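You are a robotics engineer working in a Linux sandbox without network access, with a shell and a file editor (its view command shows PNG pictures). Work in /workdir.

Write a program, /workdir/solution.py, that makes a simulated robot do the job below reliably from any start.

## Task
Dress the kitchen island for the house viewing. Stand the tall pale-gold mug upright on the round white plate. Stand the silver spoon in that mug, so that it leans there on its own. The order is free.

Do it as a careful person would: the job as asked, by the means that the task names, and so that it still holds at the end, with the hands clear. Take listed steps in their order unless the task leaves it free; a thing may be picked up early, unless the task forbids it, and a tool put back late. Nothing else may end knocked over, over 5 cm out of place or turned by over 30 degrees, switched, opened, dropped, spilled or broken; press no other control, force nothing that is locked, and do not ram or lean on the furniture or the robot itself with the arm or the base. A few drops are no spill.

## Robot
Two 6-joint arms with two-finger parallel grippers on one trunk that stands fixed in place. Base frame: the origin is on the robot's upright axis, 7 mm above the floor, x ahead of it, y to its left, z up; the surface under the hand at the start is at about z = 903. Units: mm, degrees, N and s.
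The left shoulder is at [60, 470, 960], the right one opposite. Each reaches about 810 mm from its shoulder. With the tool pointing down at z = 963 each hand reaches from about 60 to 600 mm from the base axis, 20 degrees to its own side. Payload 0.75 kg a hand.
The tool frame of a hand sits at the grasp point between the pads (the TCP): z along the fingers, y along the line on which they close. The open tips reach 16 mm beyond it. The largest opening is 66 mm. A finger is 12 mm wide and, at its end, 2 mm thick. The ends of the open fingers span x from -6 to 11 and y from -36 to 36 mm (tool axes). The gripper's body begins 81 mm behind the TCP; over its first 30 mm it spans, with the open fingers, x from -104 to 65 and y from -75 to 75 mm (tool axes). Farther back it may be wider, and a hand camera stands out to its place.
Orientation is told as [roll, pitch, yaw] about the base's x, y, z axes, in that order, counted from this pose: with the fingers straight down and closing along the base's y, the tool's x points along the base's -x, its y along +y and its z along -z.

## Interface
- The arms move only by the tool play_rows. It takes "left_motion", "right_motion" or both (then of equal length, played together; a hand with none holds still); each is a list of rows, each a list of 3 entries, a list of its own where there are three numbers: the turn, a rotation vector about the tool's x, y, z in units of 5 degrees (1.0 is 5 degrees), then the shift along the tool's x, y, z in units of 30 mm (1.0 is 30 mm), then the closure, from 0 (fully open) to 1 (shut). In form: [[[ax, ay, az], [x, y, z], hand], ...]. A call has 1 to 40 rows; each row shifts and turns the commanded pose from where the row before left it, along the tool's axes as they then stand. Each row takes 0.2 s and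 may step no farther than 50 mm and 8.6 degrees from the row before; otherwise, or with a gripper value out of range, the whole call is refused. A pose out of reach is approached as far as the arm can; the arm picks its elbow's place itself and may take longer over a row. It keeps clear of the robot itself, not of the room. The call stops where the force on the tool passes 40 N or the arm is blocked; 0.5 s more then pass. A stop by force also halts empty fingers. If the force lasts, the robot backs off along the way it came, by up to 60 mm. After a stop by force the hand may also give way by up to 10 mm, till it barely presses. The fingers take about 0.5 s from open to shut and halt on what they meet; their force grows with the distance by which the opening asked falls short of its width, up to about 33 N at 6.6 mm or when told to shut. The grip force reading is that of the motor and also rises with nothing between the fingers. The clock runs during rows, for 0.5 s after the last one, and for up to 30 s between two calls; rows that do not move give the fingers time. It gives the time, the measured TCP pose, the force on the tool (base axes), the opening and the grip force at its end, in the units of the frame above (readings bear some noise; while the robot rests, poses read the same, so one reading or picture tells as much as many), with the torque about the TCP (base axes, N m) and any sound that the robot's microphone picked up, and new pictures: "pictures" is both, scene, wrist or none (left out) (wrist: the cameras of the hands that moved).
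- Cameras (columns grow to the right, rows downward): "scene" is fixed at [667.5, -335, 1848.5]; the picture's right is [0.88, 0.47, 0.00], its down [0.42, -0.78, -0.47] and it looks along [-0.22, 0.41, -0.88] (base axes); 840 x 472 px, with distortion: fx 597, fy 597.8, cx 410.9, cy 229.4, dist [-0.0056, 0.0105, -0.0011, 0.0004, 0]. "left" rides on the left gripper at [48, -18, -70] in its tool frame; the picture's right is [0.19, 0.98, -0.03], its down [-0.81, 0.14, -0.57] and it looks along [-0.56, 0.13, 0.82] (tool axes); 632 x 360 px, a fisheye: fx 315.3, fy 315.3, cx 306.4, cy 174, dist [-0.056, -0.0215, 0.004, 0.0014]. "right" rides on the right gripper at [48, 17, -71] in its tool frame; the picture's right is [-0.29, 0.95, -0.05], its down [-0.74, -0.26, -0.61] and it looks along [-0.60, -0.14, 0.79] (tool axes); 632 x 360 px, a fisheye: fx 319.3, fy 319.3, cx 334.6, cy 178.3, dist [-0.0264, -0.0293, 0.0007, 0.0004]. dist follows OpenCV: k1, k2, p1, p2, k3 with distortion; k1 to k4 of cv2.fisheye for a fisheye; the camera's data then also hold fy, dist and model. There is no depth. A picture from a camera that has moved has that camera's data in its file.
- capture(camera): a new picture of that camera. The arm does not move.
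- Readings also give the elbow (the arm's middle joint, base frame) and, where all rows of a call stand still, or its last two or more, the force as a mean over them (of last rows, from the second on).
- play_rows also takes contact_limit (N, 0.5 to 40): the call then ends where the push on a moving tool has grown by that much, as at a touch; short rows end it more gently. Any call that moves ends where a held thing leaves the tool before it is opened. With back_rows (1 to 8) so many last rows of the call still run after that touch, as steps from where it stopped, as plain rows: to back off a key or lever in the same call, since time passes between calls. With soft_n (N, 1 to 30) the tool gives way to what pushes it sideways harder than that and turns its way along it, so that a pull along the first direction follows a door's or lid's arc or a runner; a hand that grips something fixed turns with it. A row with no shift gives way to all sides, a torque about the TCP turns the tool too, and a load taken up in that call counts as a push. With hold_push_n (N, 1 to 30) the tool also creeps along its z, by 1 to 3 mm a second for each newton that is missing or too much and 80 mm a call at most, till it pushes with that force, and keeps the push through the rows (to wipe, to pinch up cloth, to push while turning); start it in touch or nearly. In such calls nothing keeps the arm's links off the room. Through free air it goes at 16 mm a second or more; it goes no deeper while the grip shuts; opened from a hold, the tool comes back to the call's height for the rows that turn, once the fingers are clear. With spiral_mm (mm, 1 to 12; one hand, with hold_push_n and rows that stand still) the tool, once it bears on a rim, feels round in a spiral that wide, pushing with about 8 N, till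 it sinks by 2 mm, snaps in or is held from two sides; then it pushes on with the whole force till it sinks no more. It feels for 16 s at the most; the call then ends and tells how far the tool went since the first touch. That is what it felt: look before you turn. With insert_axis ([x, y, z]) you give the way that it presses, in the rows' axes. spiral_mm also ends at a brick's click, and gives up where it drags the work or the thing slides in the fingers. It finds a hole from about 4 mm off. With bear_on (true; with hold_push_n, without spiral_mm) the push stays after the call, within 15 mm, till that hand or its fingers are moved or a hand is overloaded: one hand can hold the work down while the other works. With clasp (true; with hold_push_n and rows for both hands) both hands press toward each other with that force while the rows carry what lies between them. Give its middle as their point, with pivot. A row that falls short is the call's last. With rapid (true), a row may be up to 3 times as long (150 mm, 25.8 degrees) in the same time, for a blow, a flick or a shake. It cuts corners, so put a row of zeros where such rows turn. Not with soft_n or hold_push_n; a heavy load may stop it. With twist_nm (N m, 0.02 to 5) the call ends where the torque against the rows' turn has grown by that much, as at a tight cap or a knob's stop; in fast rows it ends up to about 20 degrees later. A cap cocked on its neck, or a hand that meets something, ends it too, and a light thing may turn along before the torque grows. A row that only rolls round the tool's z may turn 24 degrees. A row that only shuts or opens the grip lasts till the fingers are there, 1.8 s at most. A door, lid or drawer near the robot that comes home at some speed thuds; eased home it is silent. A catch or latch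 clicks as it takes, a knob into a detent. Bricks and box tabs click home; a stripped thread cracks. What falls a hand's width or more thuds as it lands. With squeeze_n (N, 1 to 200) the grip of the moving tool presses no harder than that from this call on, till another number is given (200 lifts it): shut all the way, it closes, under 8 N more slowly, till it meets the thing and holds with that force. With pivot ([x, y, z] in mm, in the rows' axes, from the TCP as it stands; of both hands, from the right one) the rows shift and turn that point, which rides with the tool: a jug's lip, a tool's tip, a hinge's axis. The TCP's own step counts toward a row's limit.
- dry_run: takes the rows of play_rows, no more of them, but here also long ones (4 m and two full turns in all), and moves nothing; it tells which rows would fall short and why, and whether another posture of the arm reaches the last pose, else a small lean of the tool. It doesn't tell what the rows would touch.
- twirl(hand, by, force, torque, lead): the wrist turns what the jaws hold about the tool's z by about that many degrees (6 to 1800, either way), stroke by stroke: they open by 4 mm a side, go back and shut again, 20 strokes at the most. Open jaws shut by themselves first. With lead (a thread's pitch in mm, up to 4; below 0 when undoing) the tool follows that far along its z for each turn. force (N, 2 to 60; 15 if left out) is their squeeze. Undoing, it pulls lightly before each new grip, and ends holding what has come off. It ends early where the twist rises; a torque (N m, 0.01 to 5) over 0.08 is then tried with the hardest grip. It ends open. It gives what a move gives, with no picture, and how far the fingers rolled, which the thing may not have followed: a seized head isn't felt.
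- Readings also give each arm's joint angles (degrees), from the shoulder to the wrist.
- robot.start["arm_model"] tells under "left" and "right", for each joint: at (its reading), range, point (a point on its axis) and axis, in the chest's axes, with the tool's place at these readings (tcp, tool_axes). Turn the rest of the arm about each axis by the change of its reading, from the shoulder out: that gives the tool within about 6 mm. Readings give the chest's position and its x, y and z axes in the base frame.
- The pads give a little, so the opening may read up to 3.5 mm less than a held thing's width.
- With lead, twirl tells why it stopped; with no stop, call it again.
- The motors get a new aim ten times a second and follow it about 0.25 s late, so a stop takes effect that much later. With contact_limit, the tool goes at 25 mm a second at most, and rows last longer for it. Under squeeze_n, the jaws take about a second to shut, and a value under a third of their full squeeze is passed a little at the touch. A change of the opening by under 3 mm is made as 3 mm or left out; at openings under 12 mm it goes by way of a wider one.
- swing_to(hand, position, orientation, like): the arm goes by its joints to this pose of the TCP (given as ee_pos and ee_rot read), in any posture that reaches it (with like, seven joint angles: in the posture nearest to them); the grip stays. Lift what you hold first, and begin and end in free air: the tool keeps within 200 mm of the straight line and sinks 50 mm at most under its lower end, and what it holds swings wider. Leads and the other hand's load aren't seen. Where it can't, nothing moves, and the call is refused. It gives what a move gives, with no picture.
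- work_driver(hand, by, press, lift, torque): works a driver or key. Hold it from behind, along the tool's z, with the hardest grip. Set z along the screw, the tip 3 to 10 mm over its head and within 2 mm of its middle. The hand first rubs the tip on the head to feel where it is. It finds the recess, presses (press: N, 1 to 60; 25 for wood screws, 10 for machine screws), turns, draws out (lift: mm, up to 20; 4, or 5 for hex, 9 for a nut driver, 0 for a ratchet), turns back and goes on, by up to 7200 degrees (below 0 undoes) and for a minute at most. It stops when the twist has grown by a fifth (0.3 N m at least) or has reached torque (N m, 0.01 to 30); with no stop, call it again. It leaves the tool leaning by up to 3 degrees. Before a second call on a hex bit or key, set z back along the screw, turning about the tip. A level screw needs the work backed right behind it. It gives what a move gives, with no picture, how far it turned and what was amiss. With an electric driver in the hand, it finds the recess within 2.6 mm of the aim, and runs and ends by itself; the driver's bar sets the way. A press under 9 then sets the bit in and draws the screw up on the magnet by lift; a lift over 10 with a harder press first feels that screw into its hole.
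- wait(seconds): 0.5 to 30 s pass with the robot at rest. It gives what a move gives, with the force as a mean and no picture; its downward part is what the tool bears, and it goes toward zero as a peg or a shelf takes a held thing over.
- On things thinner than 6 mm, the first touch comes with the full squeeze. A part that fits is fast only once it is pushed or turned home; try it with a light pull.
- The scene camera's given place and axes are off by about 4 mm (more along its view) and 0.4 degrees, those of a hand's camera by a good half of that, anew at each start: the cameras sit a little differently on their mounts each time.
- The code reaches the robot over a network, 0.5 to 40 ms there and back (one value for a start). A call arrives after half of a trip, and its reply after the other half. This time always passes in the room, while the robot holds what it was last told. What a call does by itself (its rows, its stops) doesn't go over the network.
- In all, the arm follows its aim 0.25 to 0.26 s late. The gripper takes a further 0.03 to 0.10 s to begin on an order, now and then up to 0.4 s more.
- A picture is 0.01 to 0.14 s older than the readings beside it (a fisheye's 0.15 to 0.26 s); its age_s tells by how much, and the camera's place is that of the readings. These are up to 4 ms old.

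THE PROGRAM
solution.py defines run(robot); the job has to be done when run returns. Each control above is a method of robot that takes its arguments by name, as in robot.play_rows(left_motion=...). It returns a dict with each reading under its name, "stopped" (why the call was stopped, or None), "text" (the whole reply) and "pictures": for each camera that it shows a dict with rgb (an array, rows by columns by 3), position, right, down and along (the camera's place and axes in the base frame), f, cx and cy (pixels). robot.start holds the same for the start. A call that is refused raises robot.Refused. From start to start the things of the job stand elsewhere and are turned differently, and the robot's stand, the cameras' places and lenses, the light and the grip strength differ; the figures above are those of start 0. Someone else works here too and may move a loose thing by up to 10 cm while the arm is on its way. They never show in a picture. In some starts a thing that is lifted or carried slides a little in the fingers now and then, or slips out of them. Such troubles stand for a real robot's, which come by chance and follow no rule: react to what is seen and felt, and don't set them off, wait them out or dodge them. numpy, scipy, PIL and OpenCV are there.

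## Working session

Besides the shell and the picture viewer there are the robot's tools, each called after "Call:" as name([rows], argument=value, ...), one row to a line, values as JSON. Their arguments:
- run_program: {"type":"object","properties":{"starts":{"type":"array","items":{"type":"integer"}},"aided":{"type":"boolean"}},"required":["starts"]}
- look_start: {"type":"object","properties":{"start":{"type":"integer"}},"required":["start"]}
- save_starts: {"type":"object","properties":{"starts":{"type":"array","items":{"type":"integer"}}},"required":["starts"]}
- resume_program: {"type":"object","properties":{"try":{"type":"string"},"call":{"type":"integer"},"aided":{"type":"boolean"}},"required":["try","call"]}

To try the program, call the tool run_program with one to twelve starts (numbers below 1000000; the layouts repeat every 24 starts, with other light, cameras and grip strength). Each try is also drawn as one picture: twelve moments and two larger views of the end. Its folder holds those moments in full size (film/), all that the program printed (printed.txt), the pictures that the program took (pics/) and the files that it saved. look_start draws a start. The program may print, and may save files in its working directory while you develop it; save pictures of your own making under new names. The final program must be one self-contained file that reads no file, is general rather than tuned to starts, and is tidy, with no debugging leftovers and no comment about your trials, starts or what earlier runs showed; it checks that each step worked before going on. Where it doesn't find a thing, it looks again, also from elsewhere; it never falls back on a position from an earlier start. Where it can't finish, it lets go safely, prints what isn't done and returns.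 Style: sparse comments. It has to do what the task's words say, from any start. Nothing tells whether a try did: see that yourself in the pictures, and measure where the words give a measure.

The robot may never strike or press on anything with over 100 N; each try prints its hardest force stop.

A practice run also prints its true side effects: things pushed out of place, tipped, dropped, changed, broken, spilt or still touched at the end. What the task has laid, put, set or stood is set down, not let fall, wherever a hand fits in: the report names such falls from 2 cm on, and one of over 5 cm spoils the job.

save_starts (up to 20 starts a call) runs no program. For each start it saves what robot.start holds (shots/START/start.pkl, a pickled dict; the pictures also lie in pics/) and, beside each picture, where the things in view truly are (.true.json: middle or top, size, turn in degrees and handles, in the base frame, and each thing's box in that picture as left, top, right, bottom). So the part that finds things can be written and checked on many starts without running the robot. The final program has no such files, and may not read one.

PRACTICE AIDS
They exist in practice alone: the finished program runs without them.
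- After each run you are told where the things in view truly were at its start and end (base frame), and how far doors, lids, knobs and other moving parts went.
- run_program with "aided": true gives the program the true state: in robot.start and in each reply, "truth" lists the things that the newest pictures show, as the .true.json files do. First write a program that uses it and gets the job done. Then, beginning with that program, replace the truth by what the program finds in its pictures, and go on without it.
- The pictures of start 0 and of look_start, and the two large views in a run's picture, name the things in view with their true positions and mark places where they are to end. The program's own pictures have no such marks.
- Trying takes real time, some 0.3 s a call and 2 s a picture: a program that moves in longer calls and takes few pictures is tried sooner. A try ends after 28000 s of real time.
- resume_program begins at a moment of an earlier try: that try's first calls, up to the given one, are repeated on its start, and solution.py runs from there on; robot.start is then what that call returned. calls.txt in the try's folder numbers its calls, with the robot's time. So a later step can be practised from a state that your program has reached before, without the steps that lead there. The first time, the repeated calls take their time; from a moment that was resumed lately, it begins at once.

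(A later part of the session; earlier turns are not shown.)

```bash
cd /workdir && cat dev/b_vision.py
```

```text
# ------------------------------------------------- shapes, at nominal size

RING = heading(np.arange(0, 360, 10.0))
MUG_HEIGHT, MUG_RIM, MUG_FOOT, MUG_FLOOR = 153.0, 43.7, 29.6, 7.0
MUG_HANDLE = np.array([(39.2, 48.9), (45, 50.8), (52.5, 55), (62.3, 63.9), (70.2, 76.6), (74.3, 92.1),
                       (72.9, 105.8), (66.1, 118.1), (55.3, 124.5), (46.7, 122.5)])
HANDLE_SECTION = np.array([4.4, 7.5, 4.4])
PLATE_RADIUS, PLATE_HEIGHT, PLATE_FLOOR = 100.0, 19.0, 6.5
# Along the spoon from the middle of its bowl: station, half width, height when lying.
SPOON_SIDE = np.array([(-160, 6.2, 2.5), (-132, 5.9, 3.6), (-104, 4.8, 7.3), (-76, 3.4, 11), (-48, 2.2, 13.6),
                       (-32, 4.5, 14.3), (-24, 13.6, 15.1), (-13, 18.9, 16.2), (0, 20.5, 17.3),
                       (13, 18, 18.4), (24, 12.6, 19.5), (30.5, 7, 20.3), (33.5, 0, 20.6)])
SPOON_END = np.array([-165.0, 0, 2])
BOWL_MIDDLE, BOWL_RADII = np.array([1.0, 0, 17]), np.array([32.0, 20.5, 15])

# Places in the vector of estimates. A thing has x, y and the five below; a hand, a shift and a turn.
TABLE, MUG, PLATE, SPOON = 0, 1, 8, 15
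YAW, SIZE, LIFT, DIP, ROLL = range(2, 7)
ERROR = {"left": slice(22, 28), "right": slice(28, 34)}
NAMES = {MUG: "mug", PLATE: "plate", SPOON: "spoon"}
GRIP = {MUG: np.array([74.3, 0, 94.5]), PLATE: np.zeros(3), SPOON: np.array([-123.0, 0, 4])}


def frame_of(x, thing):
    """Origin, axes and scale of a thing; it dips and rolls about the point where it is gripped."""
    level, scale = rot_z(x[thing + YAW]), x[thing + SIZE] / 100
    R = level @ rot([x[thing + ROLL], 0, 0]) @ rot_y(x[thing + DIP])
    origin = np.array([x[thing], x[thing + 1], x[TABLE] + x[thing + LIFT]])
    return origin + scale * (level - R) @ GRIP[thing], R, scale


def to_world(x, thing, local):
    origin, R, scale = frame_of(x, thing)
    return origin + scale * np.asarray(local, float) @ R.T


def to_local(x, thing, points):
    origin, R, scale = frame_of(x, thing)
    return (points - origin) @ R / scale


def grip_frame(x, thing):
    return to_world(x, thing, GRIP[thing]), frame_of(x, thing)[1]


def place_of(x, thing):
    return x[thing:thing + 2].copy()


def off_plate(x, place):
    return np.linalg.norm(place - place_of(x, PLATE))


def mug_radius(z):
    return MUG_FOOT + (MUG_RIM - MUG_FOOT) * z / MUG_HEIGHT


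def behind_mug(points, eye):
    """Which points (mug's frame) its wall hides from the eye."""
    rays = points[:, None] + unit(eye - points)[:, None] * np.arange(0, 400, 6.0)[:, None]
    z = rays[..., 2]
    inside = np.hypot(rays[..., 0], rays[..., 1]) < mug_radius(z) + 2
    return ((inside[:, 1:] != inside[:, :-1]) & (z[:, 1:] > 0) & (z[:, :-1] < MUG_HEIGHT)).any(1)


def arc(radius, z, angles):
    return heading(angles) * radius + z * UP, heading(angles + 90)


def body_outline(eye):
    facing = bearing(eye)
    half = np.degrees(np.arccos(min(1.0, mug_radius(eye[2]) / np.hypot(*eye[:2]))))
    if eye[2] > MUG_HEIGHT:
        parts = [arc(MUG_RIM, MUG_HEIGHT - 1, facing + np.linspace(half + 5, 355 - half, 26)),
                 arc(MUG_RIM - 4, MUG_HEIGHT, facing + np.linspace(-70, 70, 14))]
    else:
        parts = [arc(MUG_RIM - 0.5, MUG_HEIGHT, facing + np.linspace(-half, half, 20) * 0.85)]
    if half > 15:
        parts.append(arc(MUG_FOOT - 1, 1, facing + np.linspace(-half, half, 12) * 0.8))
        z = np.linspace(8, MUG_HEIGHT - 8, 16 if half > 45 else 6)[:, None]
        for out in heading(facing + np.array([-half, half])):
            line = out * mug_radius(z) + z * UP
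            parts.append((line, unit(np.gradient(line, axis=0))))
    return [np.vstack(column) for column in zip(*parts)]


def handle_outline(eye):
    knots = np.arange(len(MUG_HANDLE))
    r, z = (np.interp(np.arange(0, knots[-1] + 0.1, 0.5), knots, c) for c in MUG_HANDLE.T)
    spine = np.c_[r, 0 * r, z]
    along = unit(np.gradient(spine, axis=0))
    rise = HANDLE_SECTION * unit(HANDLE_SECTION * np.cross(along, eye - spine))
    points, along = np.vstack([spine + rise, spine - rise]), np.vstack([along, along])
    shown = ~behind_mug(points, eye) & (points[:, 0] > mug_radius(points[:, 2]) + 3)
    return points[shown], along[shown]


def spoon_outline(eye):
    knots = np.arange(len(SPOON_SIDE))
    stem, bowl = (np.array([np.interp(np.linspace(*span), knots, c) for c in SPOON_SIDE.T]).T
                  for span in ((0, 4, 18), (5, knots[-1] - 0.3, 13)))
    sight = unit((eye - BOWL_MIDDLE) / BOWL_RADII)
    across = unit(np.cross(sight, UP))
    belly = heading(np.linspace(25, 155, 10))[:, :2] @ [across, np.cross(sight, across)]
    lines = [stem, stem * [1, -1, 1], np.vstack([bowl, bowl[::-1] * [1, -1, 1]]),
             BOWL_MIDDLE + BOWL_RADII * belly, SPOON_END + np.linspace([0, -3, 0], [0, 3, 0], 5)]
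    return np.vstack(lines), np.vstack([unit(np.gradient(line, axis=0)) for line in lines])


def outline(x, thing, eye, handle=True):
    """Points and tangents, in the thing's frame, of the edges that show from the eye."""
    eye_at_mug = to_local(x, MUG, eye)
    if thing == MUG:
        parts = [body_outline(eye_at_mug)] + ([handle_outline(eye_at_mug)] if handle else [])
        return [np.vstack(column) for column in zip(*parts)]
    if thing == PLATE:
        points, along = arc(PLATE_RADIUS, PLATE_HEIGHT, np.arange(0, 360, 6.0))
    else:
        points, along = spoon_outline(to_local(x, SPOON, eye))
    shown = ~behind_mug(to_local(x, MUG, to_world(x, thing, points)), eye_at_mug)
    return points[shown], along[shown]


# ---------------------------------------------------------------- pictures

def sample(image, uv):
    uv = np.asarray(uv, np.float32)
    flat = uv.reshape(-1, uv.shape[-2], 2)
    out = cv2.remap(image, flat[..., 0], flat[..., 1], cv2.INTER_LINEAR)
    return out.reshape(uv.shape[:-1] + image.shape[2:])


def edge_tensor(lab):
    """Per pixel: the colour gradient's power, and its direction as a doubled angle."""
    gx, gy = (cv2.Sobel(lab, cv2.CV_32F, *d, scale=1 / 8) for d in ((1, 0), (0, 1)))
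    return np.dstack([(gx * gx + gy * gy).sum(2), (gx * gx - gy * gy).sum(2), 2 * (gx * gy).sum(2)])


def doubled(normal):
    nx, ny = normal[..., 0], normal[..., 1]
    return np.stack([nx * nx - ny * ny, 2 * nx * ny], -1)


class View:
    """One picture with its camera, its edges, and the parts of it that the robot leaves free."""

    def __init__(self, name, picture, arms, x):
        self.name, self.lens = name, picture
        self.position = np.array(picture["position"], float)
        self.axes = np.array([picture[k] for k in ("right", "down", "along")], float)
        self.pivot = arms[name][0] if name in arms else None
        lab = cv2.cvtColor(np.float32(picture["rgb"]) / 255, cv2.COLOR_RGB2Lab)
        self.lab = cv2.GaussianBlur(lab * np.float32([1, 1.4, 1.4]), (0, 0), 0.8)
        self.free = np.zeros(lab.shape[:2], np.float32)
        self.free[3:-3, 3:-3] = 1
        if name in arms:
            v, u = np.indices(lab.shape[:2])
            self.free[np.hypot(u - picture["cx"], v - picture["cy"]) > 0.92 * picture["f"]] = 0
        for hand, (p, R, opening) in arms.items():
            error = x[ERROR[hand]]
            hulls = arm_hulls(hand, p + error[:3], rot(error[3:]) @ R, opening)
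            for hull in hulls[:2 * len(FINGER_HULLS)] if hand == name else hulls:
                self.cover(self.free, x, hull)
        self.free = cv2.erode(self.free, np.ones((7, 7)))
        self.tensor = edge_tensor(self.lab)
        self.grain = float(np.clip(4 * np.median(self.tensor[..., 0]), 0.35, 3.0))
        field = self.tensor[..., 1:] * (self.free / (self.tensor[..., 0] + self.grain))[..., None]
        self.field = cv2.GaussianBlur(field, (0, 0), 1.2 if self.pivot is None else 2.0)

    def cover(self, mask, x, hull):
        eye, axes = self.camera(x)
        hull = hull[unit(hull - eye) @ axes[2] > (0.5 if self.pivot is None else 0.05)]
        if len(hull) > 2:
            cv2.fillConvexPoly(mask, cv2.convexHull(np.int32(self.project(x, hull).round())), 0)

    def without_rims(self, x):
        view = copy.copy(self)
        view.free = self.free.copy()
        for thing, radius, z in ((MUG, MUG_RIM - 2, MUG_HEIGHT), (PLATE, PLATE_RADIUS, PLATE_HEIGHT)):
            uv = self.project(x, to_world(x, thing, RING * radius + z * UP))
            width = 4 + 2.5 * np.ptp(uv, axis=0).max() / radius
            cv2.polylines(view.free, [np.int32(uv.round())], True, 0, int(min(width, 12)))
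        return view

    def camera(self, x):
        if self.pivot is None:
            return self.position, self.axes
        error = x[ERROR[self.name]]
        E = rot(error[3:])
        return self.pivot + error[:3] + E @ (self.position - self.pivot), self.axes @ E.T

    def project(self, x, points):
        eye, axes = self.camera(x)
        a, b, depth = np.moveaxis((points - eye) @ axes.T, -1, 0)
        k = self.lens["dist"]
        if self.lens["model"] == "fisheye":
            r = np.hypot(a, b) + 1e-9
            t = np.arctan2(r, depth)
            s = np.minimum(t, 1.2) ** 2
            gain = t * (1 + s * (k[0] + s * (k[1] + s * (k[2] + s * k[3])))) / r
            u, v = a * gain, b * gain
        else:
            a, b = a / np.maximum(depth, 1), b / np.maximum(depth, 1)
            s = np.minimum(a * a + b * b, 1.0)
            gain = 1 + s * (k[0] + s * (k[1] + s * k[4]))
            u = a * gain + 2 * k[2] * a * b + k[3] * (s + 2 * a * a)
            v = b * gain + 2 * k[3] * a * b + k[2] * (s + 2 * b * b)
        return np.stack([self.lens["f"] * u + self.lens["cx"], self.lens["fy"] * v + self.lens["cy"]], -1)

    def trace(self, x, thing, handle=True):
        """A thing's outline: its own points, their pixels and the normals there."""
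        local, along = outline(x, thing, self.camera(x)[0], handle)
        uv = self.project(x, to_world(x, thing, local))
        tangent = unit(self.project(x, to_world(x, thing, local + along)) - uv)
        return local, uv, tangent[:, ::-1] * [-1, 1]

    def nearest_edges(self, uv, normal, reach, darker_outside=False):
        """Along each normal: the offset of the likeliest edge, and how well it fits (0 to 1)."""
        steps = np.arange(-2.5 * reach - 1, 2.5 * reach + 1.1, 0.25)
        where = uv[:, None] + steps[:, None] * normal[:, None]
        tensor = sample(self.tensor, where)
        across = (tensor[..., 1:] * doubled(normal)[:, None]).sum(2)
        power = cv2.GaussianBlur(tensor[..., 0] + across, (7, 1), 1.5)
        crest = (power >= np.roll(power, 1, 1)) & (power > np.roll(power, -1, 1))
        crest[:, [0, -1]] = False
        if darker_outside:
            crest &= np.gradient(sample(self.lab, where)[..., 0], axis=1) < 0
        fit = np.maximum(across, 0) / (tensor[..., 0] + self.grain) * crest * sample(self.free, where)
        fit *= np.exp(-0.5 * (steps / reach) ** 2)
        peak = (fit * np.maximum(power, 0) ** 0.15).argmax(1)
        return steps[peak], fit[np.arange(len(uv)), peak]

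    def clutter(self, x):
        """Share of the lying spoon's surroundings that is not plain."""
        stations = np.linspace(-190, 50, 25)
        around = np.vstack([np.c_[stations, 0 * stations + side, 0 * stations] for side in (-45, -32, 32, 45)])
        uv = self.project(x, to_world(x, SPOON, around))
        colours = sample(self.lab, uv)
        odd = np.linalg.norm(colours - np.median(colours, 0), axis=1) > 14
        return np.mean((odd | (sample(self.tensor, uv)[:, 0] > 6 * self.grain)) * sample(self.free, uv))

    def candidates(self, x, thing, count=4):
        """Likely places of a thing, from the picture laid flat at the height of its rim."""
        z = x[TABLE] + {MUG: MUG_HEIGHT * x[MUG + SIZE] / 100, PLATE: PLATE_HEIGHT, SPOON: 12}[thing]
        grid = np.stack(np.meshgrid(np.arange(200, 1000, 2.0), np.arange(-850, 1000, 2.0), [z]), -1)[:, :, 0]
        uv, free = self.project(x, grid), self.free
        if thing == SPOON:
            free = self.without_rims(x).free
            self.cover(free, x, to_world(x, MUG, np.vstack([RING * 38, RING * 50 + MUG_HEIGHT * UP])))
        tensor = edge_tensor(sample(self.lab, uv))
        tensor *= (sample(free, uv) / (tensor[..., 0] + 2 * self.grain))[..., None]
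        offsets = np.dstack(np.meshgrid(*[np.arange(-126, 127, 2.0)] * 2))
        r = np.linalg.norm(offsets, axis=2)
        if thing == SPOON:
            bowl, around = r < 20, (r > 42) & (r < 62)
            score = cv2.filter2D(tensor[..., 0], -1, bowl / bowl.sum() - around / around.sum())
        else:
            score = 0
            for radius in np.arange(34, 50, 3) if thing == MUG else np.arange(84, 122, 3):
                ring = np.exp(-0.5 * ((r - radius) / 1.5) ** 2)
                kernel = doubled(unit(offsets)) * (ring / ring.sum())[..., None]
                score = np.maximum(score, sum(cv2.filter2D(tensor[..., i + 1], -1, kernel[..., i])
                                              for i in (0, 1)))
        places = []
        for _ in range(count):
            row, column = np.unravel_index(score.argmax(), score.shape)
            places.append(grid[row, column, :2])
            cv2.circle(score, (int(column), int(row)), 15, -1, -1)
        return places


def mount_offset(picture, p, R, opening):
    """How far a hand's camera sits from its stated place (tool axes), from its view of the fingers."""
    view, lines = View("fingers", picture, {}, None), []
    for edges in on_both_fingers(FINGER_EDGES, opening):
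        uv = view.project(None, p + edges @ R.T)
        du, dv = (uv[:, -1] - uv[:, 0]).mean(0)
        lines.extend(edges[np.argsort(uv[:, -1] @ [-dv, du])[[0, -1]]])
    offset = np.zeros(3)
    for span in (7, 1.5):
        offsets = offset + box(*[(-span, span)] * 3, 15)
        uv = view.project(None, p + (np.array(lines) - offsets[:, None, None]) @ R.T)
        score = -(sample(view.field, uv) * doubled(unit(np.gradient(uv, axis=2)))).sum(3).mean((1, 2))
        offset = offsets[score.argmax()]
    return offset if score.max() > 0.5 else np.zeros(3)


class Belief:
    """Estimates of the things and of the hands' pose errors, with their covariance."""

    HAND_SPREAD = np.array([9, 9, 9, 3.2, 3.2, 3.2])

    def __init__(self, x=None, cov=None):
        if x is None:
            x = np.r_[908, np.tile([-2000, 0, 0, 96, 0, 0, 0], 3), np.zeros(12)]
            cov = np.diag(np.r_[8, np.tile([1, 1, 1, 6, 0.1, 0.1, 0.1], 3), np.tile(self.HAND_SPREAD, 2)] ** 2)
            x[SPOON + SIZE] -= 2.7
            cov[MUG + SIZE, SPOON + SIZE] = cov[SPOON + SIZE, MUG + SIZE] = 34
        self.x, self.cov, self.score = x.astype(float), cov.copy(), 0.0

    def copy(self):
        return Belief(self.x, self.cov)

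    def reset(self, index, values, spreads):
        index = np.arange(index, index + len(values))
        self.x[index] = values
        self.cov[index, :] = self.cov[:, index] = 0
        self.cov[index, index] = np.square(spreads)
        return self

    def loosen(self, index, spreads):
        index = np.arange(index, index + len(spreads))
        self.cov[index, index] += np.square(spreads)
        return self

    def spread(self, index):
        return np.sqrt(self.cov[index, index])

    def forget(self, hand):
        self.reset(ERROR[hand].start, np.zeros(6), self.HAND_SPREAD)

    def drift(self, hand, distance):
        """The farther a hand has moved, the less is known about its error."""
        keep = np.ones(len(self.x))
        keep[ERROR[hand]] = np.exp(-distance / 2500)
        self.cov *= np.outer(keep, keep)
        self.loosen(ERROR[hand].start, self.HAND_SPREAD * np.sqrt(1 - keep[ERROR[hand]] ** 2))

    def put(self, thing, frame, shift, turn, tilt):
        """A copy with the thing's grip frame there, and that much doubt about it."""
        yaw, roll, dip = Rotation.from_matrix(frame[1]).as_euler("ZXY", degrees=True)
        x, y, z = frame[0] - rot_z(yaw) @ GRIP[thing] * self.x[thing + SIZE] / 100
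        result = self.copy().reset(thing, [x, y, yaw], [shift, shift, turn])
        return result.reset(thing + LIFT, [z - self.x[TABLE], dip, roll], [shift, tilt, tilt])

    def jacobian(self, view, thing, local, x):
        active = [TABLE] + [i for i in range(thing, thing + 7) if self.spread(i) > 0.11]
        active += range(len(x))[ERROR[view.name]] if view.name in ERROR else []
        uv = view.project(x, to_world(x, thing, local))
        J = np.zeros(uv.shape + x.shape)
        for i in active:
            y = x.copy()
            y[i] += 0.05
            J[..., i] = (view.project(y, to_world(y, thing, local)) - uv) / 0.05
        return J

    def refined(self, view, thing, x, handle=True):
        """The belief after snapping the outline, from x on, to the picture's edges."""
        prior, result = np.linalg.inv(self.cov), self.copy()
        blur = 1.0 if view.pivot is None else 1.5
        for reach in blur * np.array([4, 3, 2.5, 2, 1.5, 1.5, 1.2]):
            local, uv, normal = view.trace(x, thing, handle)
            if len(uv) < 15:
                return self.copy()
            offset, fit = view.nearest_edges(uv, normal, reach, thing == PLATE)
            J = np.einsum("nk,nki->ni", normal, self.jacobian(view, thing, local, x))
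            weighted = J.T * fit / (1.8 * blur) ** 2
            result.cov = np.linalg.inv(prior + weighted @ J)
            x = x + result.cov @ (weighted @ offset - prior @ (x - self.x))
        surprise = (x - self.x) @ prior @ (x - self.x)
        shown = max(sample(view.free, uv).sum(), 0.45 * len(uv), 25)
        result.x, result.score = x, fit.sum() / shown - 0.004 * surprise
        return result

    def matched(self, view, thing, handle=True, shapes=40):
        """The best belief from a search of the picture as wide as the present doubt."""
        local, uv, _ = view.trace(self.x, thing, handle)
        if len(uv) < 15 or sample(view.free, uv).sum() < 8:
            return self.copy()
        middle = np.average(local, 0, sample(view.free, uv) + 1e-3)[None]
        if self.spread(thing + YAW) > 30:
            middle[0, :2] = 0
        J = self.jacobian(view, thing, middle, self.x)[0]
        doubt = J @ self.cov @ J.T + np.eye(2)
        gain = self.cov @ J.T @ np.linalg.inv(doubt)
        pitch = 2.0 if view.pivot is None else 3.0
        spans = np.minimum(np.ceil(3.3 * np.sqrt(np.diag(doubt)) / pitch), 35)
        shifts = pitch * np.stack(np.meshgrid(*[np.arange(-n, n + 1) for n in spans]), -1).reshape(-1, 2)
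        penalty = 0.006 * ((shifts @ np.linalg.inv(doubt)) * shifts).sum(1)
        draws = np.random.default_rng(0).standard_normal((shapes, len(self.x)))
        draws = draws @ np.linalg.cholesky(self.cov - gain @ J @ self.cov + 1e-6 * np.eye(len(self.x))).T
        draws[0] = 0
        if self.spread(thing + YAW) > 30:
            draws[:, thing + YAW] = np.linspace(-180, 180, shapes, endpoint=False)
        found = []
        for x in self.x + draws:
            _, uv, normal = view.trace(x, thing, handle)
            if len(uv) >= 15:
                field = sample(view.field, np.float32(uv) + np.float32(shifts[:, None]))
                score = field.reshape(len(shifts), -1) @ np.float32(doubled(normal).ravel()) / len(uv) - penalty
                found.append((score.max(), x + gain @ shifts[score.argmax()]))
        found.sort(key=lambda item: -item[0])
        return best_of(self.refined(view, thing, x, handle) for _, x in found[:6])

    def discovered(self, view, thing):
        """The best belief from a search of the whole picture, wherever the thing was before."""
        tries = []
        for place in view.candidates(self.x, thing):
            guess = self.copy().reset(thing, [*place, 0], [7, 7, 1 if thing == PLATE else 200])
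            guess.reset(thing + LIFT, [0, 0, 0], [0.5, 1, 4] if thing == SPOON else [0.1] * 3)
            if thing != PLATE and off_plate(self.x, place) < PLATE_RADIUS + 20:
                tilt = 1 if off_plate(self.x, place) < 25 else 4
                guess.loosen(thing + LIFT, [tilt] * 3).x[thing + LIFT] = PLATE_FLOOR
            tries.append(guess.matched(view, thing, False, 180 if thing == SPOON else 10))
            if thing == SPOON:
                tries[-1].score -= 0.5 * view.clutter(tries[-1].x)
        return best_of(tries).with_handle(view) if thing == MUG else best_of(tries)

    def with_spoon_in_mug(self, view):
        """The best belief in which the spoon leans on the mug's rim."""
        rim = to_world(self.x, MUG, MUG_HEIGHT * UP)
        radius = (MUG_RIM - 7) * self.x[MUG + SIZE] / 100
        guesses = [self.put(SPOON, (rim - radius * heading(yaw), rot_z(yaw + skew) @ rot_y(76)), 3, 0.1, 3)
                   for yaw in np.arange(0, 360, 10.0) for skew in (-12, 12)]
        view = view.without_rims(self.x)
        return best_of(guess.refined(view, SPOON, guess.x) for guess in guesses)

    def with_handle(self, view):
        """Turn the mug's handle to where the picture shows it, else to where it would be hidden."""
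        yaws, evidence = np.arange(0, 360, 4.0), []
        for yaw in yaws:
            x = self.x.copy()
            x[MUG + YAW] = yaw
            body = len(view.trace(x, MUG, False)[0])
            _, uv, normal = view.trace(x, MUG)
            fit = view.nearest_edges(uv, normal, 1.5 if view.pivot is None else 2.5)[1]
            evidence.append((fit - 0.35 * sample(view.free, uv))[body:].sum())
        odds = np.exp(1.5 * (np.array(evidence) - max(evidence)))
        yaw = bearing(odds @ heading(yaws))
        spread = np.sqrt(np.average(wrap(yaws - yaw) ** 2, weights=odds))
        result = self.copy().reset(MUG + YAW, [yaw], [spread + 5])
        if max(evidence) > 4:
            result = result.refined(view, MUG, result.x)
        result.score = self.score
        return result


def best_of(beliefs):
    return max(beliefs, key=lambda belief: belief.score)
```

```bash
cd /workdir && cat dev/c_motion.py
```

```text
# ------------------------------------------------------------------ motion

JOINT_LOW = np.array([-130, -90, 37, -150, 12, -166])
JOINT_HIGH = np.array([130, 66, 168, 150, 121, 166])
JOINT_ENDS = [-170, -100, 30, -173, 0, -173], [170, 69, 175, 173, 125, 173]


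def leeway(hand, poses):
    """Degrees by which the joints stay off their limits and off a straight elbow or wrist."""
    q = np.array([inverse(hand, *pose) for pose in poses])
    margins = np.minimum(q - JOINT_LOW, JOINT_HIGH - q)
    straight = q[:, 4] < 28
    margins[straight, 3:] = np.maximum(margins[straight, 3:], margins[straight, 3:] / 10)
    return margins.min()


def eased(steps):
    s = np.linspace(0, 1, int(1.5 * steps) + 2)[1:]
    return s * s * (3 - 2 * s)


def line(start, goal, step=12.0):
    return [between(start, goal, s) for s in eased(apart(start, goal) / step)]


def joint_line(hand, a, b, pace=1.0):
    return [forward(hand, a + s * (b - a)) for s in eased(np.max(abs(b - a) / [5, 5, 6, 10, 8, 10]) / pace)]


def swept(hand, poses):
    return np.vstack([hull for pose in poses for hull in arm_hulls(hand, *pose, FULL_OPENING)])


def off_mug(x, points, headroom=50):
    """Least gap between the points and the mug, with headroom for a spoon in it."""
    local = to_local(x, MUG, points)
    beside = np.hypot(local[:, 0] - np.clip(local[:, 0], 0, 32), local[:, 1]) - 48
    return np.max([beside, local[:, 2] - MUG_HEIGHT - headroom, -local[:, 2]], axis=0).min()


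def room(x, hand, poses):
    """Least gap between the arm and the mug or the flat things on the island."""
    points = swept(hand, poses)
    return min(off_mug(x, points), np.maximum(points[:, 2] - x[TABLE] - PLATE_HEIGHT, 230 - points[:, 0]).min())


class Arm:
    """One arm, steered in believed true poses, with the give of its joints made up for."""

    def __init__(self, job, hand):
        self.job, self.hand = job, hand
        self.order, self.opening, self.trail = self.reading, FULL_OPENING, []
        self.learnt = np.zeros((2, 6))
        self.home = np.array([270.0, 690.0 * SIDE[hand], 1150.0]), aim(25 * SIDE[hand], 80)
        self.mount = mount_offset(job.picture(hand), *self.reading, self.width)

    @property
    def reading(self):
        turn = Rotation.from_euler("xyz", self.job.reply[self.hand + "_ee_rot"], degrees=True)
        return np.array(self.job.reply[self.hand + "_ee_pos"], float), turn.as_matrix() @ TOOL_DOWN

    @property
    def pose(self):
        (p, R), error = self.reading, self.job.x[ERROR[self.hand]]
        return p + error[:3], rot(error[3:]) @ R

    @property
    def width(self):
        return self.job.reply[self.hand + "_width"]

    @property
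    def parked(self):
        return apart(self.reading, self.home) < 60

    def joints(self, pose):
        error = self.job.x[ERROR[self.hand]]
        return inverse(self.hand, pose[0] - error[:3], rot(error[3:]).T @ pose[1])

    def lags(self, q):
        """Reading minus order of each joint, while its angle grows and while it shrinks."""
        out = np.sin(np.radians([q[1] + CRANK, q[1] + q[2]])) @ [UPPER_ARM, FOREARM] / 500 - 1
        return self.learnt + [[-0.2, -0.1 + 1.6 * out, -0.6 - 0.9 * out, 0, 0, 0],
                              [0.2, 2.5 + 3.5 * out, 0.4 - 1.7 * out, 0, 0, 0]]

    def call(self, control, **arguments):
        try:
            reply = self.job.reply = getattr(self.job.robot, control)(**arguments)
        except self.job.robot.Refused as refusal:
            raise Setback(str(refusal)) from refusal
        if reply["stopped"] or "out of reach" in reply["text"]:
            self.order = self.reading
            raise Setback(reply["stopped"] or f"a pose is out of the {self.hand} hand's reach")

    def play(self, orders, rest=1):
        rows, closure = [], 1 - self.opening / FULL_OPENING
        for p, R in orders:
            shift, turn = p - self.order[0], rotvec(self.order[1].T @ R)
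            parts = int(max(np.linalg.norm(shift) / 48, np.linalg.norm(turn) / 8.4)) + 1
            for i in range(parts):
                axes = self.order[1] @ rot(turn * i / parts)
                rows.append([(turn / parts / 5).tolist(), (shift @ axes / parts / 30).tolist(), closure])
            self.order = p, R
        rows += [[[0, 0, 0], [0, 0, 0], closure]] * rest
        for first in range(0, len(rows), 40):
            self.call("play_rows", **{self.hand + "_motion": rows[first:first + 40]})

    def follow(self, poses, learn=True):
        self.job.belief.drift(self.hand, apart(self.pose, poses[-1]))
        self.trail += poses
        q = inverse(self.hand, *self.reading)
        lag, orders = wrap(q - inverse(self.hand, *self.order)), []
        for pose in poses:
            goal = np.clip(self.joints(pose), *JOINT_ENDS)
            bounds = self.lags(goal)
            lag, q = np.clip(lag - 12 * wrap(goal - q), *bounds), goal
            orders.append(forward(self.hand, np.clip(q - lag, *JOINT_ENDS)))
        self.play(orders)
        if learn:
            miss = np.clip(wrap(inverse(self.hand, *self.reading) - q), -1.5, 1.5)
            self.learnt = np.clip(self.learnt + np.where(lag == bounds, 1.0, 0.5) * miss, -3, 3)

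    def move(self, goal, step=12.0, within=2.0):
        for _ in range(4):
            self.follow(line(self.pose, goal, step))
            if np.linalg.norm(self.pose[0] - goal[0]) < within:
                return
        if np.linalg.norm(self.pose[0] - goal[0]) > 2 * within + 3:
            raise Setback(f"the {self.hand} hand does not get to its place")

    def travel(self, goal):
        """Go by the joints through free air, lifting the whole arm as far as the things require."""
        self.job.belief.forget(self.hand)
        start, end = self.joints(self.pose), self.joints(goal)
        routes = []
        for lifts in np.ndindex(3, 3):
            stops = [start, *(q - np.eye(6)[1] * min(15 * n, q[1] - JOINT_LOW[1])
                              for q, n in zip((start, end), lifts)), end]
            route = [pose for a, b in zip(stops, stops[1:]) for pose in joint_line(self.hand, a, b)]
            gaps = [min(room(self.job.x, self.hand, [pose]), 90) for pose in route[::2]]
            routes.append((min(gaps) + 0.3 * np.mean(gaps) - 2 * sum(lifts), route))
        self.opening = FULL_OPENING
        self.follow(best(routes)[1])

    def park(self):
        if not self.parked:
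            with suppress(Setback):
                self.travel(self.home)
        if not self.parked or self.job.reply[self.hand + "_joint angles"][5] < 0:
            turn = Rotation.from_matrix(self.home[1] @ TOOL_DOWN).as_euler("xyz", degrees=True)
            posture = np.insert(inverse(self.hand, *self.home), 2, 0)
            posture[::2] *= -SIDE[self.hand]
            self.call("swing_to", hand=self.hand, position=self.home[0].tolist(), orientation=turn.tolist(),
                      like=posture.tolist())
            self.order = self.home

    def grip(self, opening):
        self.opening, self.trail = opening, [self.pose]
        self.play([], rest=5)

    def touch_down(self, goal, beyond, firmness):
        """Sink to the goal, or at most that far beyond it, till something bears the hand."""
        self.follow(line(self.pose, raised(goal, 22), 6))
        forces = []
        for height in np.arange(18, -beyond - 1, -4):
            self.follow(line(raised(goal, height + 4), raised(goal, height), 3), learn=False)
            forces.append(self.job.reply[self.hand + "_wrist_force"][2])
            stall = self.pose[0][2] - goal[0][2] - height
            if stall > 3 and stall + 0.6 * (forces[-1] - np.median(forces)) > firmness:
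                return

    def put_back(self):
        """Take what the hand still holds back along the way that it came."""
        trail = list(self.trail)
        for _ in range(4):
            if self.opening > 0 or self.width < 0.5:
                return
            trail = trail[:np.argmin([apart(self.pose, pose) for pose in trail]) + 1]
            with suppress(Setback):
                self.follow(line(self.pose, trail[-1], 8) + trail[::-1])
                return

    def let_go(self, opening, way_out):
        """Open the fingers, then back off as far as the arm can."""
        with suppress(Setback):
            self.grip(max(opening, self.opening))
        route = line(self.pose, shifted(self.pose, way_out), 8)
        while len(route) > 1 and leeway(self.hand, route[-1:]) < min(leeway(self.hand, route[:1]), 0) - 18:
            route.pop()
        with suppress(Setback):
            self.follow(route)
```

```bash
cd /workdir && cat dev/d_task.py
```

```text
# ---------------------------------------------------------------- planning
# A hold is the pose of a hand in a thing's grip frame. Plans are tuples that begin with their leeway.

HANDLE_PINCH, SPOON_PINCH = np.array([3.0, 0, 9]), np.array([3.0, 0, 14])
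HANDLE_OPENING, SPOON_OPENING, CARRY_HEIGHT = 31.0, 28.0, 39.0
SPOON_PITCH, SPOON_POINT = 112.0, np.array([33.5, 0, 15])
AMPLE = 8.0


def pinch_pose(point, azimuth, pitch, pinch=SPOON_PINCH):
    R = aim(azimuth, pitch)
    return point - R @ pinch, R


def first_ample(plans):
    """The first plan with ample leeway, else the one with the most."""
    seen = []
    for plan in plans:
        if plan[0] >= AMPLE:
            return plan
        seen.append(plan)
    return best(seen)


def outward(hand, point):
    return bearing(point[:2] - shoulder(hand)[:2])


def hands_near(point):
    return sorted(HANDS, key=lambda hand: np.linalg.norm(point[:2] - shoulder(hand)[:2]))


def on_plate(x):
    return off_plate(x, place_of(x, MUG)) < 20


def off_spoon(x, place):
    spine = to_world(x, SPOON, np.linspace(SPOON_END, SPOON_POINT, 11))
    return np.linalg.norm(spine[:, :2] - place, axis=1).min()


def with_mug(x, place, yaw):
    x = x.copy()
    lift = PLATE_FLOOR if off_plate(x, place) < 25 else 0
    x[[MUG, MUG + 1, MUG + YAW, MUG + LIFT, MUG + DIP, MUG + ROLL]] = *place, yaw, lift, 0, 0
    return x


def handle_pose(x, hold, back=0.0, aside=0.0):
    """One finger through the mug's handle and the other outside it, or that far short of it."""
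    return compose(grip_frame(x, MUG), shifted(hold, [-aside, -back * np.sign(hold[1][1, 2]), 0]))


def hover_pose(x, hold):
    return raised(handle_pose(x, hold), CARRY_HEIGHT - x[MUG + LIFT])


def handle_leeway(hand, x, hold, back=60):
    return leeway(hand, [handle_pose(x, hold), handle_pose(x, hold, back), hover_pose(x, hold)])


def mug_grasp(hand, x):
    """Leeway and hold of a hand that takes the mug by its handle."""
    azimuth = -90 if to_local(x, MUG, shoulder(hand))[1] > 0 else 90
    holds = [pinch_pose(0, azimuth, pitch, HANDLE_PINCH) for pitch in (22, 14, 32, 40)]
    return first_ample((handle_leeway(hand, x, hold, 100), hold) for hold in holds)


def carry_leeway(hand, x, goal, hold):
    margin = handle_leeway(hand, goal, hold)
    if margin < 0:
        return margin
    return min(margin, leeway(hand, line(hover_pose(x, hold), hover_pose(goal, hold), 40)))


def placing(hand, x, hold):
    """Leeway and outcome of setting the mug on the plate, turned as little as will do."""
    plate = place_of(x, PLATE)
    goals = (with_mug(x, plate - short * heading(outward(hand, plate))[:2], x[MUG + YAW] + turn)
             for short in (0, 8) for turn in sorted(range(-120, 121, 8), key=abs))
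    return first_ample((carry_leeway(hand, x, goal, hold), goal) for goal in goals)


def mug_plan(x):
    """Leeway, hand and outcome of taking the mug straight to the plate."""
    plans = []
    for hand in HANDS:
        margin, hold = mug_grasp(hand, x)
        then, goal = placing(hand, x, hold) if margin > -AMPLE else (-99, x)
        plans.append((min(margin, then), hand, goal))
    return best(plans)


def spoon_frame(x):
    """Grip frame of the lying spoon, with part of its roll as far as the table allows."""
    roll = np.clip(0.6 * x[SPOON + ROLL], -11, 11) * (abs(x[SPOON + ROLL]) < 45)
    return to_world(x, SPOON, GRIP[SPOON]), rot_z(x[SPOON + YAW]) @ rot([roll, 0, 0])


def spoon_grasp(hand, x):
    """Leeway, skew and pitch of a hand that takes the lying spoon by its handle."""
    def plan(skew, pitch):
        pose = compose(spoon_frame(x), pinch_pose(0, 180 + skew, pitch))
        margin = leeway(hand, [pose, raised(pose, 40)]) + 4
        return min(margin, off_mug(x, swept(hand, [pose]), 0) - 15) if margin > 0 else margin, skew, pitch

    return first_ample(plan(skew, SPOON_PITCH + change)
                       for skew in (0, -12, 12, -24, 24) for change in (0, -8, 6, -16))


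def hanging_pose(x, hold, point, azimuth, tilt):
    """The hand's pose with the spoon's point there, swung outward by tilt from plumb."""
    grip, axes = inverted(hold)
    chord = axes @ (SPOON_POINT - GRIP[SPOON]) * x[SPOON + SIZE] / 100
    R = aim(azimuth, np.degrees(np.arcsin(unit(chord)[2])) - tilt) @ rot_z(-bearing(chord))
    return point - R @ (grip + chord), R


def dipping_route(x, hold, azimuth, tilt, shares=(1, 0.66, 0.33, 0)):
    """Poses that take the spoon's point down the mug's axis, from over its rim (1) to its floor (0)."""
    floor, rim = to_world(x, MUG, [MUG_FLOOR * UP, MUG_HEIGHT * UP])
    return [hanging_pose(x, hold, floor + s * (rim + 25 * UP - floor), azimuth, 1 + s * tilt) for s in shares]


def spoon_stances(hand, x, hold, side=1):
    """Leeway, azimuth and tilt of the ways to lower the spoon into the mug."""
    for tilt in (10, 28):
        for aside in (15, 30, 0, 50, -15, -30, -50):
            azimuth = outward(hand, place_of(x, MUG)) + side * aside
            yield leeway(hand, dipping_route(x, hold, azimuth, tilt)), azimuth, tilt


def spoon_plan(x):
    """Leeway and hand for standing the spoon in the mug as things are."""
    def plan(hand):
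        margin, _, pitch = spoon_grasp(hand, x)
        return min(margin, first_ample(spoon_stances(hand, x, pinch_pose(0, 180, pitch)))[0]), hand

    return first_ample(plan(hand) for hand in hands_near(place_of(x, SPOON)))


def erecting_routes(hand, x, start, pitch):
    """Leeway, legs, azimuth and tilt of the ways from the lying spoon to one that hangs beside the mug."""
    hold, point = pinch_pose(0, 180, pitch), start[0] + start[1] @ SPOON_PINCH
    spine = (np.linspace(0, SPOON_POINT - GRIP[SPOON] - 11 * UP, 5) - hold[0]) @ hold[1]
    body = np.vstack([spine, 1.15 * np.vstack(HAND_HULLS) + 25 * UP])
    away = unit(np.append(point[:2] - place_of(x, MUG), 0))
    for lift in (26, 100, 190):
        for margin, azimuth, tilt in spoon_stances(hand, x, hold, -np.sign(inverse(hand, *start)[5])):
            aside = azimuth - outward(hand, place_of(x, MUG))
            erect = pinch_pose(point + (lift + 150) * UP, outward(hand, point) + aside, pitch - 94)
            turn = [raised((p, R), point[2] + lift - p[2] - (body @ R[2]).min())
                    for p, R in joint_line(hand, inverse(hand, *raised(start, 26)), inverse(hand, *erect), 0.5)]
            rise = line(turn[-1], shifted(dipping_route(x, hold, azimuth, tilt)[0], 110 * away), 14)
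            route = (turn + rise)[::3]
            gap = min(off_mug(x, np.vstack([p + spine @ R.T for p, R in route]), 0) - 10,
                      off_mug(x, swept(hand, route[::2]), 0) - 15)
            yield min(margin, leeway(hand, route) + 4, gap), (turn, rise), azimuth, tilt


def direct_plan(x, spoon_lies):
    """Leeway, hand and outcome of the first step of a plan without stopovers; no outcome means the spoon."""
    if on_plate(x):
        return *spoon_plan(x), None
    margin, hand, goal = mug_plan(x)
    if not spoon_lies:
        return margin, hand, goal
    after = spoon_plan(goal)[0] if off_spoon(x, place_of(x, PLATE)) > 65 else -99
    before, spoon_hand = spoon_plan(x)
    if after >= min(before, AMPLE):
        return min(margin, after), hand, goal
    return min(margin, before), spoon_hand, None


def stopover_plans(x, spoon_lies, ground):
    """Leeway, hand and outcome of first moving the mug to a free spot, nearest spots first."""
    places = np.mgrid[ground[0][0]:ground[1][0]:35, ground[0][1]:ground[1][1]:35].reshape(2, -1).T
    grasps = {hand: mug_grasp(hand, x) for hand in HANDS}
    for place in sorted(places, key=lambda place: np.linalg.norm(place - place_of(x, MUG))):
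        if off_plate(x, place) < x[PLATE + SIZE] / 100 * PLATE_RADIUS + 52 or spoon_lies and off_spoon(x, place) < 75:
            continue
        for turn in (0, -20, 20, -45, 45, -80, 80):
            goal = with_mug(x, place, x[MUG + YAW] + turn)
            for hand, (margin, hold) in grasps.items():
                if margin > -3 and carry_leeway(hand, x, goal, hold) >= min(margin - 2, AMPLE):
                    yield direct_plan(goal, spoon_lies)[0], hand, goal


# --------------------------------------------------------------------- job

SURE = {MUG: 0.5, PLATE: 0.55, SPOON: 0.36}
FOUND = {MUG: 0.57, PLATE: 0.65, SPOON: 0.47}


class Job:
    def __init__(self, robot):
        self.robot, self.reply, self.belief = robot, robot.start, Belief()
        self.arms = {hand: Arm(self, hand) for hand in HANDS}
        self.spoon_lies, self.spoon_in, self.ground = True, False, None

    @property
    def x(self):
        return self.belief.x

    def other(self, arm):
        return self.arms[HANDS[arm.hand == "left"]]

    def take_arm(self, hand):
        self.other(self.arms[hand]).park()
        return self.arms[hand]

    # Looking

    def picture(self, camera):
        return self.robot.capture(camera=camera)["pictures"][camera]

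    def view(self, camera):
        picture = dict(self.picture(camera))
        if camera in self.arms:
            picture["position"] = picture["position"] + self.arms[camera].reading[1] @ self.arms[camera].mount
        return View(camera, picture, {hand: (*arm.reading, arm.width) for hand, arm in self.arms.items()}, self.x)

    def accept(self, belief, thing, scores=SURE):
        if belief.score > scores[thing]:
            self.belief = belief
        return belief.score > scores[thing]

    def confirm(self, view, thing):
        """Whether the thing shows about where it is believed to be."""
        return self.accept(self.belief.copy().loosen(thing, [2, 2, 1, 0.3]).matched(view, thing), thing)

    def find(self, view, thing):
        return self.confirm(view, thing) or self.accept(self.belief.discovered(view, thing), thing, FOUND)

    def expect(self, arm, thing):
        if not self.confirm(self.view(arm.hand), thing):
            raise Setback(f"the {NAMES[thing]} is not where it was")

    def watch(self, arm, point, distances, other_poses=()):
        """Bring a hand's camera to bear on a point, clear of the other arm in those poses, if it can."""
        other = self.other(arm)
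        taken = cKDTree(swept(other.hand, [other.pose, *other_poses]))
        for distance in distances:
            for pitch in (80, 70, 60, 50):
                R = aim(outward(arm.hand, point), pitch)
                pose = point - distance * R @ unit([-0.42, 0, 1]), R
                if (leeway(arm.hand, [pose]) > 3 and room(self.x, arm.hand, [pose]) > 70
                        and taken.query(swept(arm.hand, [pose]))[0].min() > 90):
                    arm.travel(pose)
                    return True
        return False

    def search(self, thing, hint):
        """Look for a thing with the hands' cameras: at a hinted place, then all over the island."""
        spots = [(hands_near(hint)[0], np.append(hint, self.x[TABLE]))]
        spots += [(hand, (shoulder(hand) + 560 * heading(-SIDE[hand] * inward)) * [1, 1, 0] + self.x[TABLE] * UP)
                  for hand in hands_near(hint) for inward in (45, 15, -15)]
        for hand, spot in spots:
            if (self.watch(self.take_arm(hand), spot, (220, 280, 340, 420))
                    and self.accept(self.belief.discovered(self.view(hand), thing), thing, FOUND)):
                return True
        return False

    def look_into_mug(self, hand):
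        """Measure the mug from close by; gives the best belief with the spoon in it."""
        if not self.watch(self.take_arm(hand), to_world(self.x, MUG, [10, 0, 95]), (200, 240, 300, 380, 480)):
            return self.belief.copy()
        view = self.view(hand)
        if not self.accept(self.belief.matched(view, MUG, False).with_handle(view), MUG):
            raise Setback("the mug is not where it was")
        self.confirm(view, PLATE)
        return self.belief.with_spoon_in_mug(view)

    def survey(self):
        """Find all three things afresh."""
        for arm in self.arms.values():
            arm.park()
        view = self.view("scene")
        for thing in (PLATE, MUG):
            if not self.confirm(view, thing):
                guess = self.belief.discovered(view, thing)
                if not (self.accept(guess, thing, FOUND) or self.search(thing, place_of(guess.x, thing))):
                    raise Impasse(f"no upright {NAMES[thing]} is to be seen")
        near, far = hands_near(place_of(self.x, MUG))
        leaning = self.look_into_mug(near)
        lying = self.belief.discovered(view, SPOON)
        if not self.spoon_lies and leaning.score < SURE[SPOON] and lying.score < FOUND[SPOON]:
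            leaning = self.look_into_mug(far)
        odds = leaning.score - lying.score + (-0.15 if self.spoon_lies else 0.15)
        self.spoon_in = odds > 0 and self.accept(leaning, SPOON)
        self.spoon_lies = not self.spoon_in and (
            self.accept(lying, SPOON, FOUND) or self.search(SPOON, place_of(lying.x, SPOON)))

    def sight(self, arm, thing, holds, target):
        """Find the target again; gives the likeliest of the holds, corrected by the pictures."""
        other = self.other(arm)
        views = [self.view(camera) for camera in ["scene"] + [other.hand] * (not other.parked)]
        if not any([self.find(view, target) for view in views]):
            raise Setback(f"the {NAMES[target]} is not to be seen")
        results = []
        for hold in holds:
            belief = self.belief.put(thing, compose(arm.pose, inverted(hold)), 7, 4 if thing == MUG else 0.1, 5)
            total = 0.0 if results else 0.15
            for view in views:
                match = belief.matched(view, thing)
                if match.score > SURE[thing]:
                    belief, total = match, total + match.score - 0.3
            results.append((total, belief))
        self.belief = best(results)[1]
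        return compose(inverted(grip_frame(self.x, thing)), arm.pose)

    # The mug

    def take_mug(self, arm, hold):
        self.expect(arm, MUG)
        for back, aside in ((85, 15), (45, 0)):
            arm.move(handle_pose(self.x, hold, back, aside), within=6)
            self.expect(arm, MUG)
        arm.grip(HANDLE_OPENING)
        arm.move(handle_pose(self.x, hold, 22), 6)
        self.confirm(self.view(arm.hand), MUG)
        arm.move(handle_pose(self.x, hold), 5, within=2.5)
        arm.grip(0)
        if not 4 < arm.width < 14:
            raise Setback("the fingers have missed the mug's handle")

    def carry_mug(self, arm, hold, goal):
        offset = place_of(goal, MUG) - place_of(goal, PLATE)
        arm.move(hover_pose(self.x, hold), 6, within=5)
        for _ in range(4):
            start, end = arm.pose, hover_pose(goal, hold)
            legs = int(apart(start, end) / 90) + 1
            for leg in range(1, legs + 1):
                arm.move(between(start, end, leg / legs), 12, within=5)
            hold = self.sight(arm, MUG, [hold], PLATE)
            if on_plate(goal) and off_plate(self.x, place_of(goal, PLATE)) > 15:
                margin, goal = placing(arm.hand, self.x, hold)
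                offset = place_of(goal, MUG) - place_of(goal, PLATE)
                if margin < 0:
                    raise Setback("the plate has been moved out of reach")
            else:
                goal = with_mug(self.x, place_of(self.x, PLATE) + offset, goal[MUG + YAW])
            if apart(arm.pose, hover_pose(goal, hold)) < 10:
                break
        arm.touch_down(handle_pose(goal, hold), 14, 6.5)
        self.belief = self.belief.put(MUG, grip_frame(goal, MUG), 0.1, 5, 0.1).loosen(MUG, [7, 7])

    def move_mug(self, arm, goal):
        hold = mug_grasp(arm.hand, self.x)[1]
        back = first_ample((handle_leeway(arm.hand, self.x, hold, back) + AMPLE, back) for back in (140, 100))[1]
        arm.travel(handle_pose(self.x, hold, back, 25))
        self.watch(self.other(arm), to_world(goal, MUG, 60 * UP), (280, 340, 420, 520, 640),
                   line(hover_pose(self.x, hold), hover_pose(goal, hold), 90))
        try:
            self.take_mug(arm, hold)
            self.carry_mug(arm, hold, goal)
        except Setback:
            arm.put_back()
            raise
        finally:
            arm.let_go(HANDLE_OPENING, -110 * unit(arm.pose[1][:, 2] * [1, 1, 0]))

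    # The spoon

    def take_spoon(self, arm):
        """Gives the pose and the pitch with which the spoon was taken."""
        _, skew, pitch = spoon_grasp(arm.hand, self.x)
        hold = pinch_pose(0, 180 + skew, pitch)
        arm.travel(raised(compose(spoon_frame(self.x), hold), 95))
        self.expect(arm, SPOON)
        arm.opening = SPOON_OPENING + 12
        arm.move(raised(compose(spoon_frame(self.x), hold), 42), within=6)
        self.expect(arm, SPOON)
        arm.opening = SPOON_OPENING + abs(skew) / 3
        arm.touch_down(compose(spoon_frame(self.x), hold), 26, 10)
        arm.grip(0)
        start = arm.pose
        if 0.5 < arm.width < 17:
            arm.follow(line(start, raised(start, 16), 4))
            arm.play([], rest=20)
        if not 0.5 < arm.width < 17:
            raise Setback("the fingers have missed the spoon")
        return start, pitch

    def dip_spoon(self, arm, hold, azimuth, tilt):
        """Bring the hanging spoon over the mug and lower it to the floor."""
        for look in range(5):
            twists = (90, -90) if arm.width < 4 and not look else (0,)
            holds = [compose((0, rot([twist, 0, 0]) @ rot_y(-droop)), hold) for droop in (0, 18, 36) for twist in twists]
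            before = place_of(self.x, MUG)
            hold = self.sight(arm, SPOON, holds, MUG)
            if np.linalg.norm(place_of(self.x, MUG) - before) > 15 or leeway(
                    arm.hand, dipping_route(self.x, hold, azimuth, tilt)) < 0:
                side = 1 if wrap(azimuth - outward(arm.hand, before)) > 0 else -1
                margin, azimuth, tilt = first_ample(spoon_stances(arm.hand, self.x, hold, side))
                if margin < -5:
                    raise Setback("the spoon cannot be brought over the mug")
            top = dipping_route(self.x, hold, azimuth, tilt)[0]
            if apart(arm.pose, top) < 9:
                break
            if top[0][2] > arm.pose[0][2] + 8:
                arm.move(raised(arm.pose, top[0][2] - arm.pose[0][2]), within=6)
            arm.move(top, 9, within=4)
        route = dipping_route(self.x, hold, azimuth, tilt, (1, 0.75, 0.5, 0.25, 0))
        for pose in route[:-1]:
            arm.move(pose, 8, within=4)
        rest = compose(inverted(arm.pose), route[-1])
        self.confirm(self.view(arm.hand), MUG)
        end = compose(arm.pose, rest)
        fingers = np.vstack(finger_hulls(arm.width)) @ end[1].T + end[0]
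        rim = to_world(self.x, MUG, MUG_HEIGHT * UP)
        clearance = fingers[np.linalg.norm(fingers[:, :2] - rim[:2], axis=1) < 50, 2].min(initial=2000) - rim[2]
        arm.follow(line(arm.pose, raised(end, max(2 - clearance, 0)), 4))

    def stand_spoon(self, arm):
        self.watch(arm, to_world(self.x, SPOON, [-65, 0, 0]), (130, 170, 220, 280))
        self.belief.loosen(SPOON, [5, 5, 2, 1, 0, 1.5, 9])
        if not self.find(self.view(arm.hand), SPOON) or spoon_grasp(arm.hand, self.x)[0] < -3:
            raise Setback("the spoon is not where it was")
        hold = pinch_pose(0, 180, SPOON_PITCH)
        stances = [pose for aside in (-30, 30) for pose in
                   dipping_route(self.x, hold, outward(arm.hand, place_of(self.x, MUG)) + aside, 10, (1, 0))]
        self.watch(self.other(arm), to_world(self.x, MUG, MUG_HEIGHT * UP), (220, 270, 330, 400, 500, 620),
                   [raised(compose(spoon_frame(self.x), hold), 95), *stances])
        try:
            start, pitch = self.take_spoon(arm)
            _, (turn, rise), azimuth, tilt = first_ample(erecting_routes(arm.hand, self.x, start, pitch))
            arm.follow(line(arm.pose, turn[0], 6) + turn)
            arm.follow(rise)
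            self.dip_spoon(arm, pinch_pose(0, 180, pitch), azimuth, tilt)
            self.spoon_lies = False
        except Setback:
            arm.put_back()
            raise
        finally:
            arm.let_go(40, 50 * UP - 55 * arm.pose[1][:, 2])

    # The whole

    def next_step(self):
        if self.ground is None:
            places = np.array([place_of(self.x, thing) for thing in (MUG, PLATE, SPOON)[:2 + self.spoon_lies]])
            self.ground = places.min(0) - [70, 80], places.max(0) + [0, 80]
        plan = direct_plan(self.x, self.spoon_lies)
        if plan[0] < 2:
            plan = first_ample(chain([plan], stopover_plans(self.x, self.spoon_lies, self.ground)))
        margin, hand, goal = plan
        if margin < -4:
            raise Impasse("the things cannot be brought together")
        if goal is None:
            self.stand_spoon(self.take_arm(hand))
        else:
            self.move_mug(self.take_arm(hand), goal)

    def undone(self):
        return (["the mug does not stand on the plate"] * (not on_plate(self.x))
                + ["the spoon is not seen in the mug"] * (not self.spoon_in))

    def run(self):
        patience, undone = 16, ["the mug and the spoon have not been placed"]
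        while patience >= 0:
            patience -= 1
            try:
                self.survey()
                undone = self.undone()
                if patience < 0 or on_plate(self.x) and not self.spoon_lies:
                    break
                self.next_step()
            except Setback as trouble:
                print("Setback:", trouble)
                patience -= 5 * isinstance(trouble, Impasse)
        for arm in self.arms.values():
            with suppress(Setback):
                arm.park()
        print("Not done: " + "; ".join(undone) if undone else "Done.")


def run(robot):
    Job(robot).run()
```

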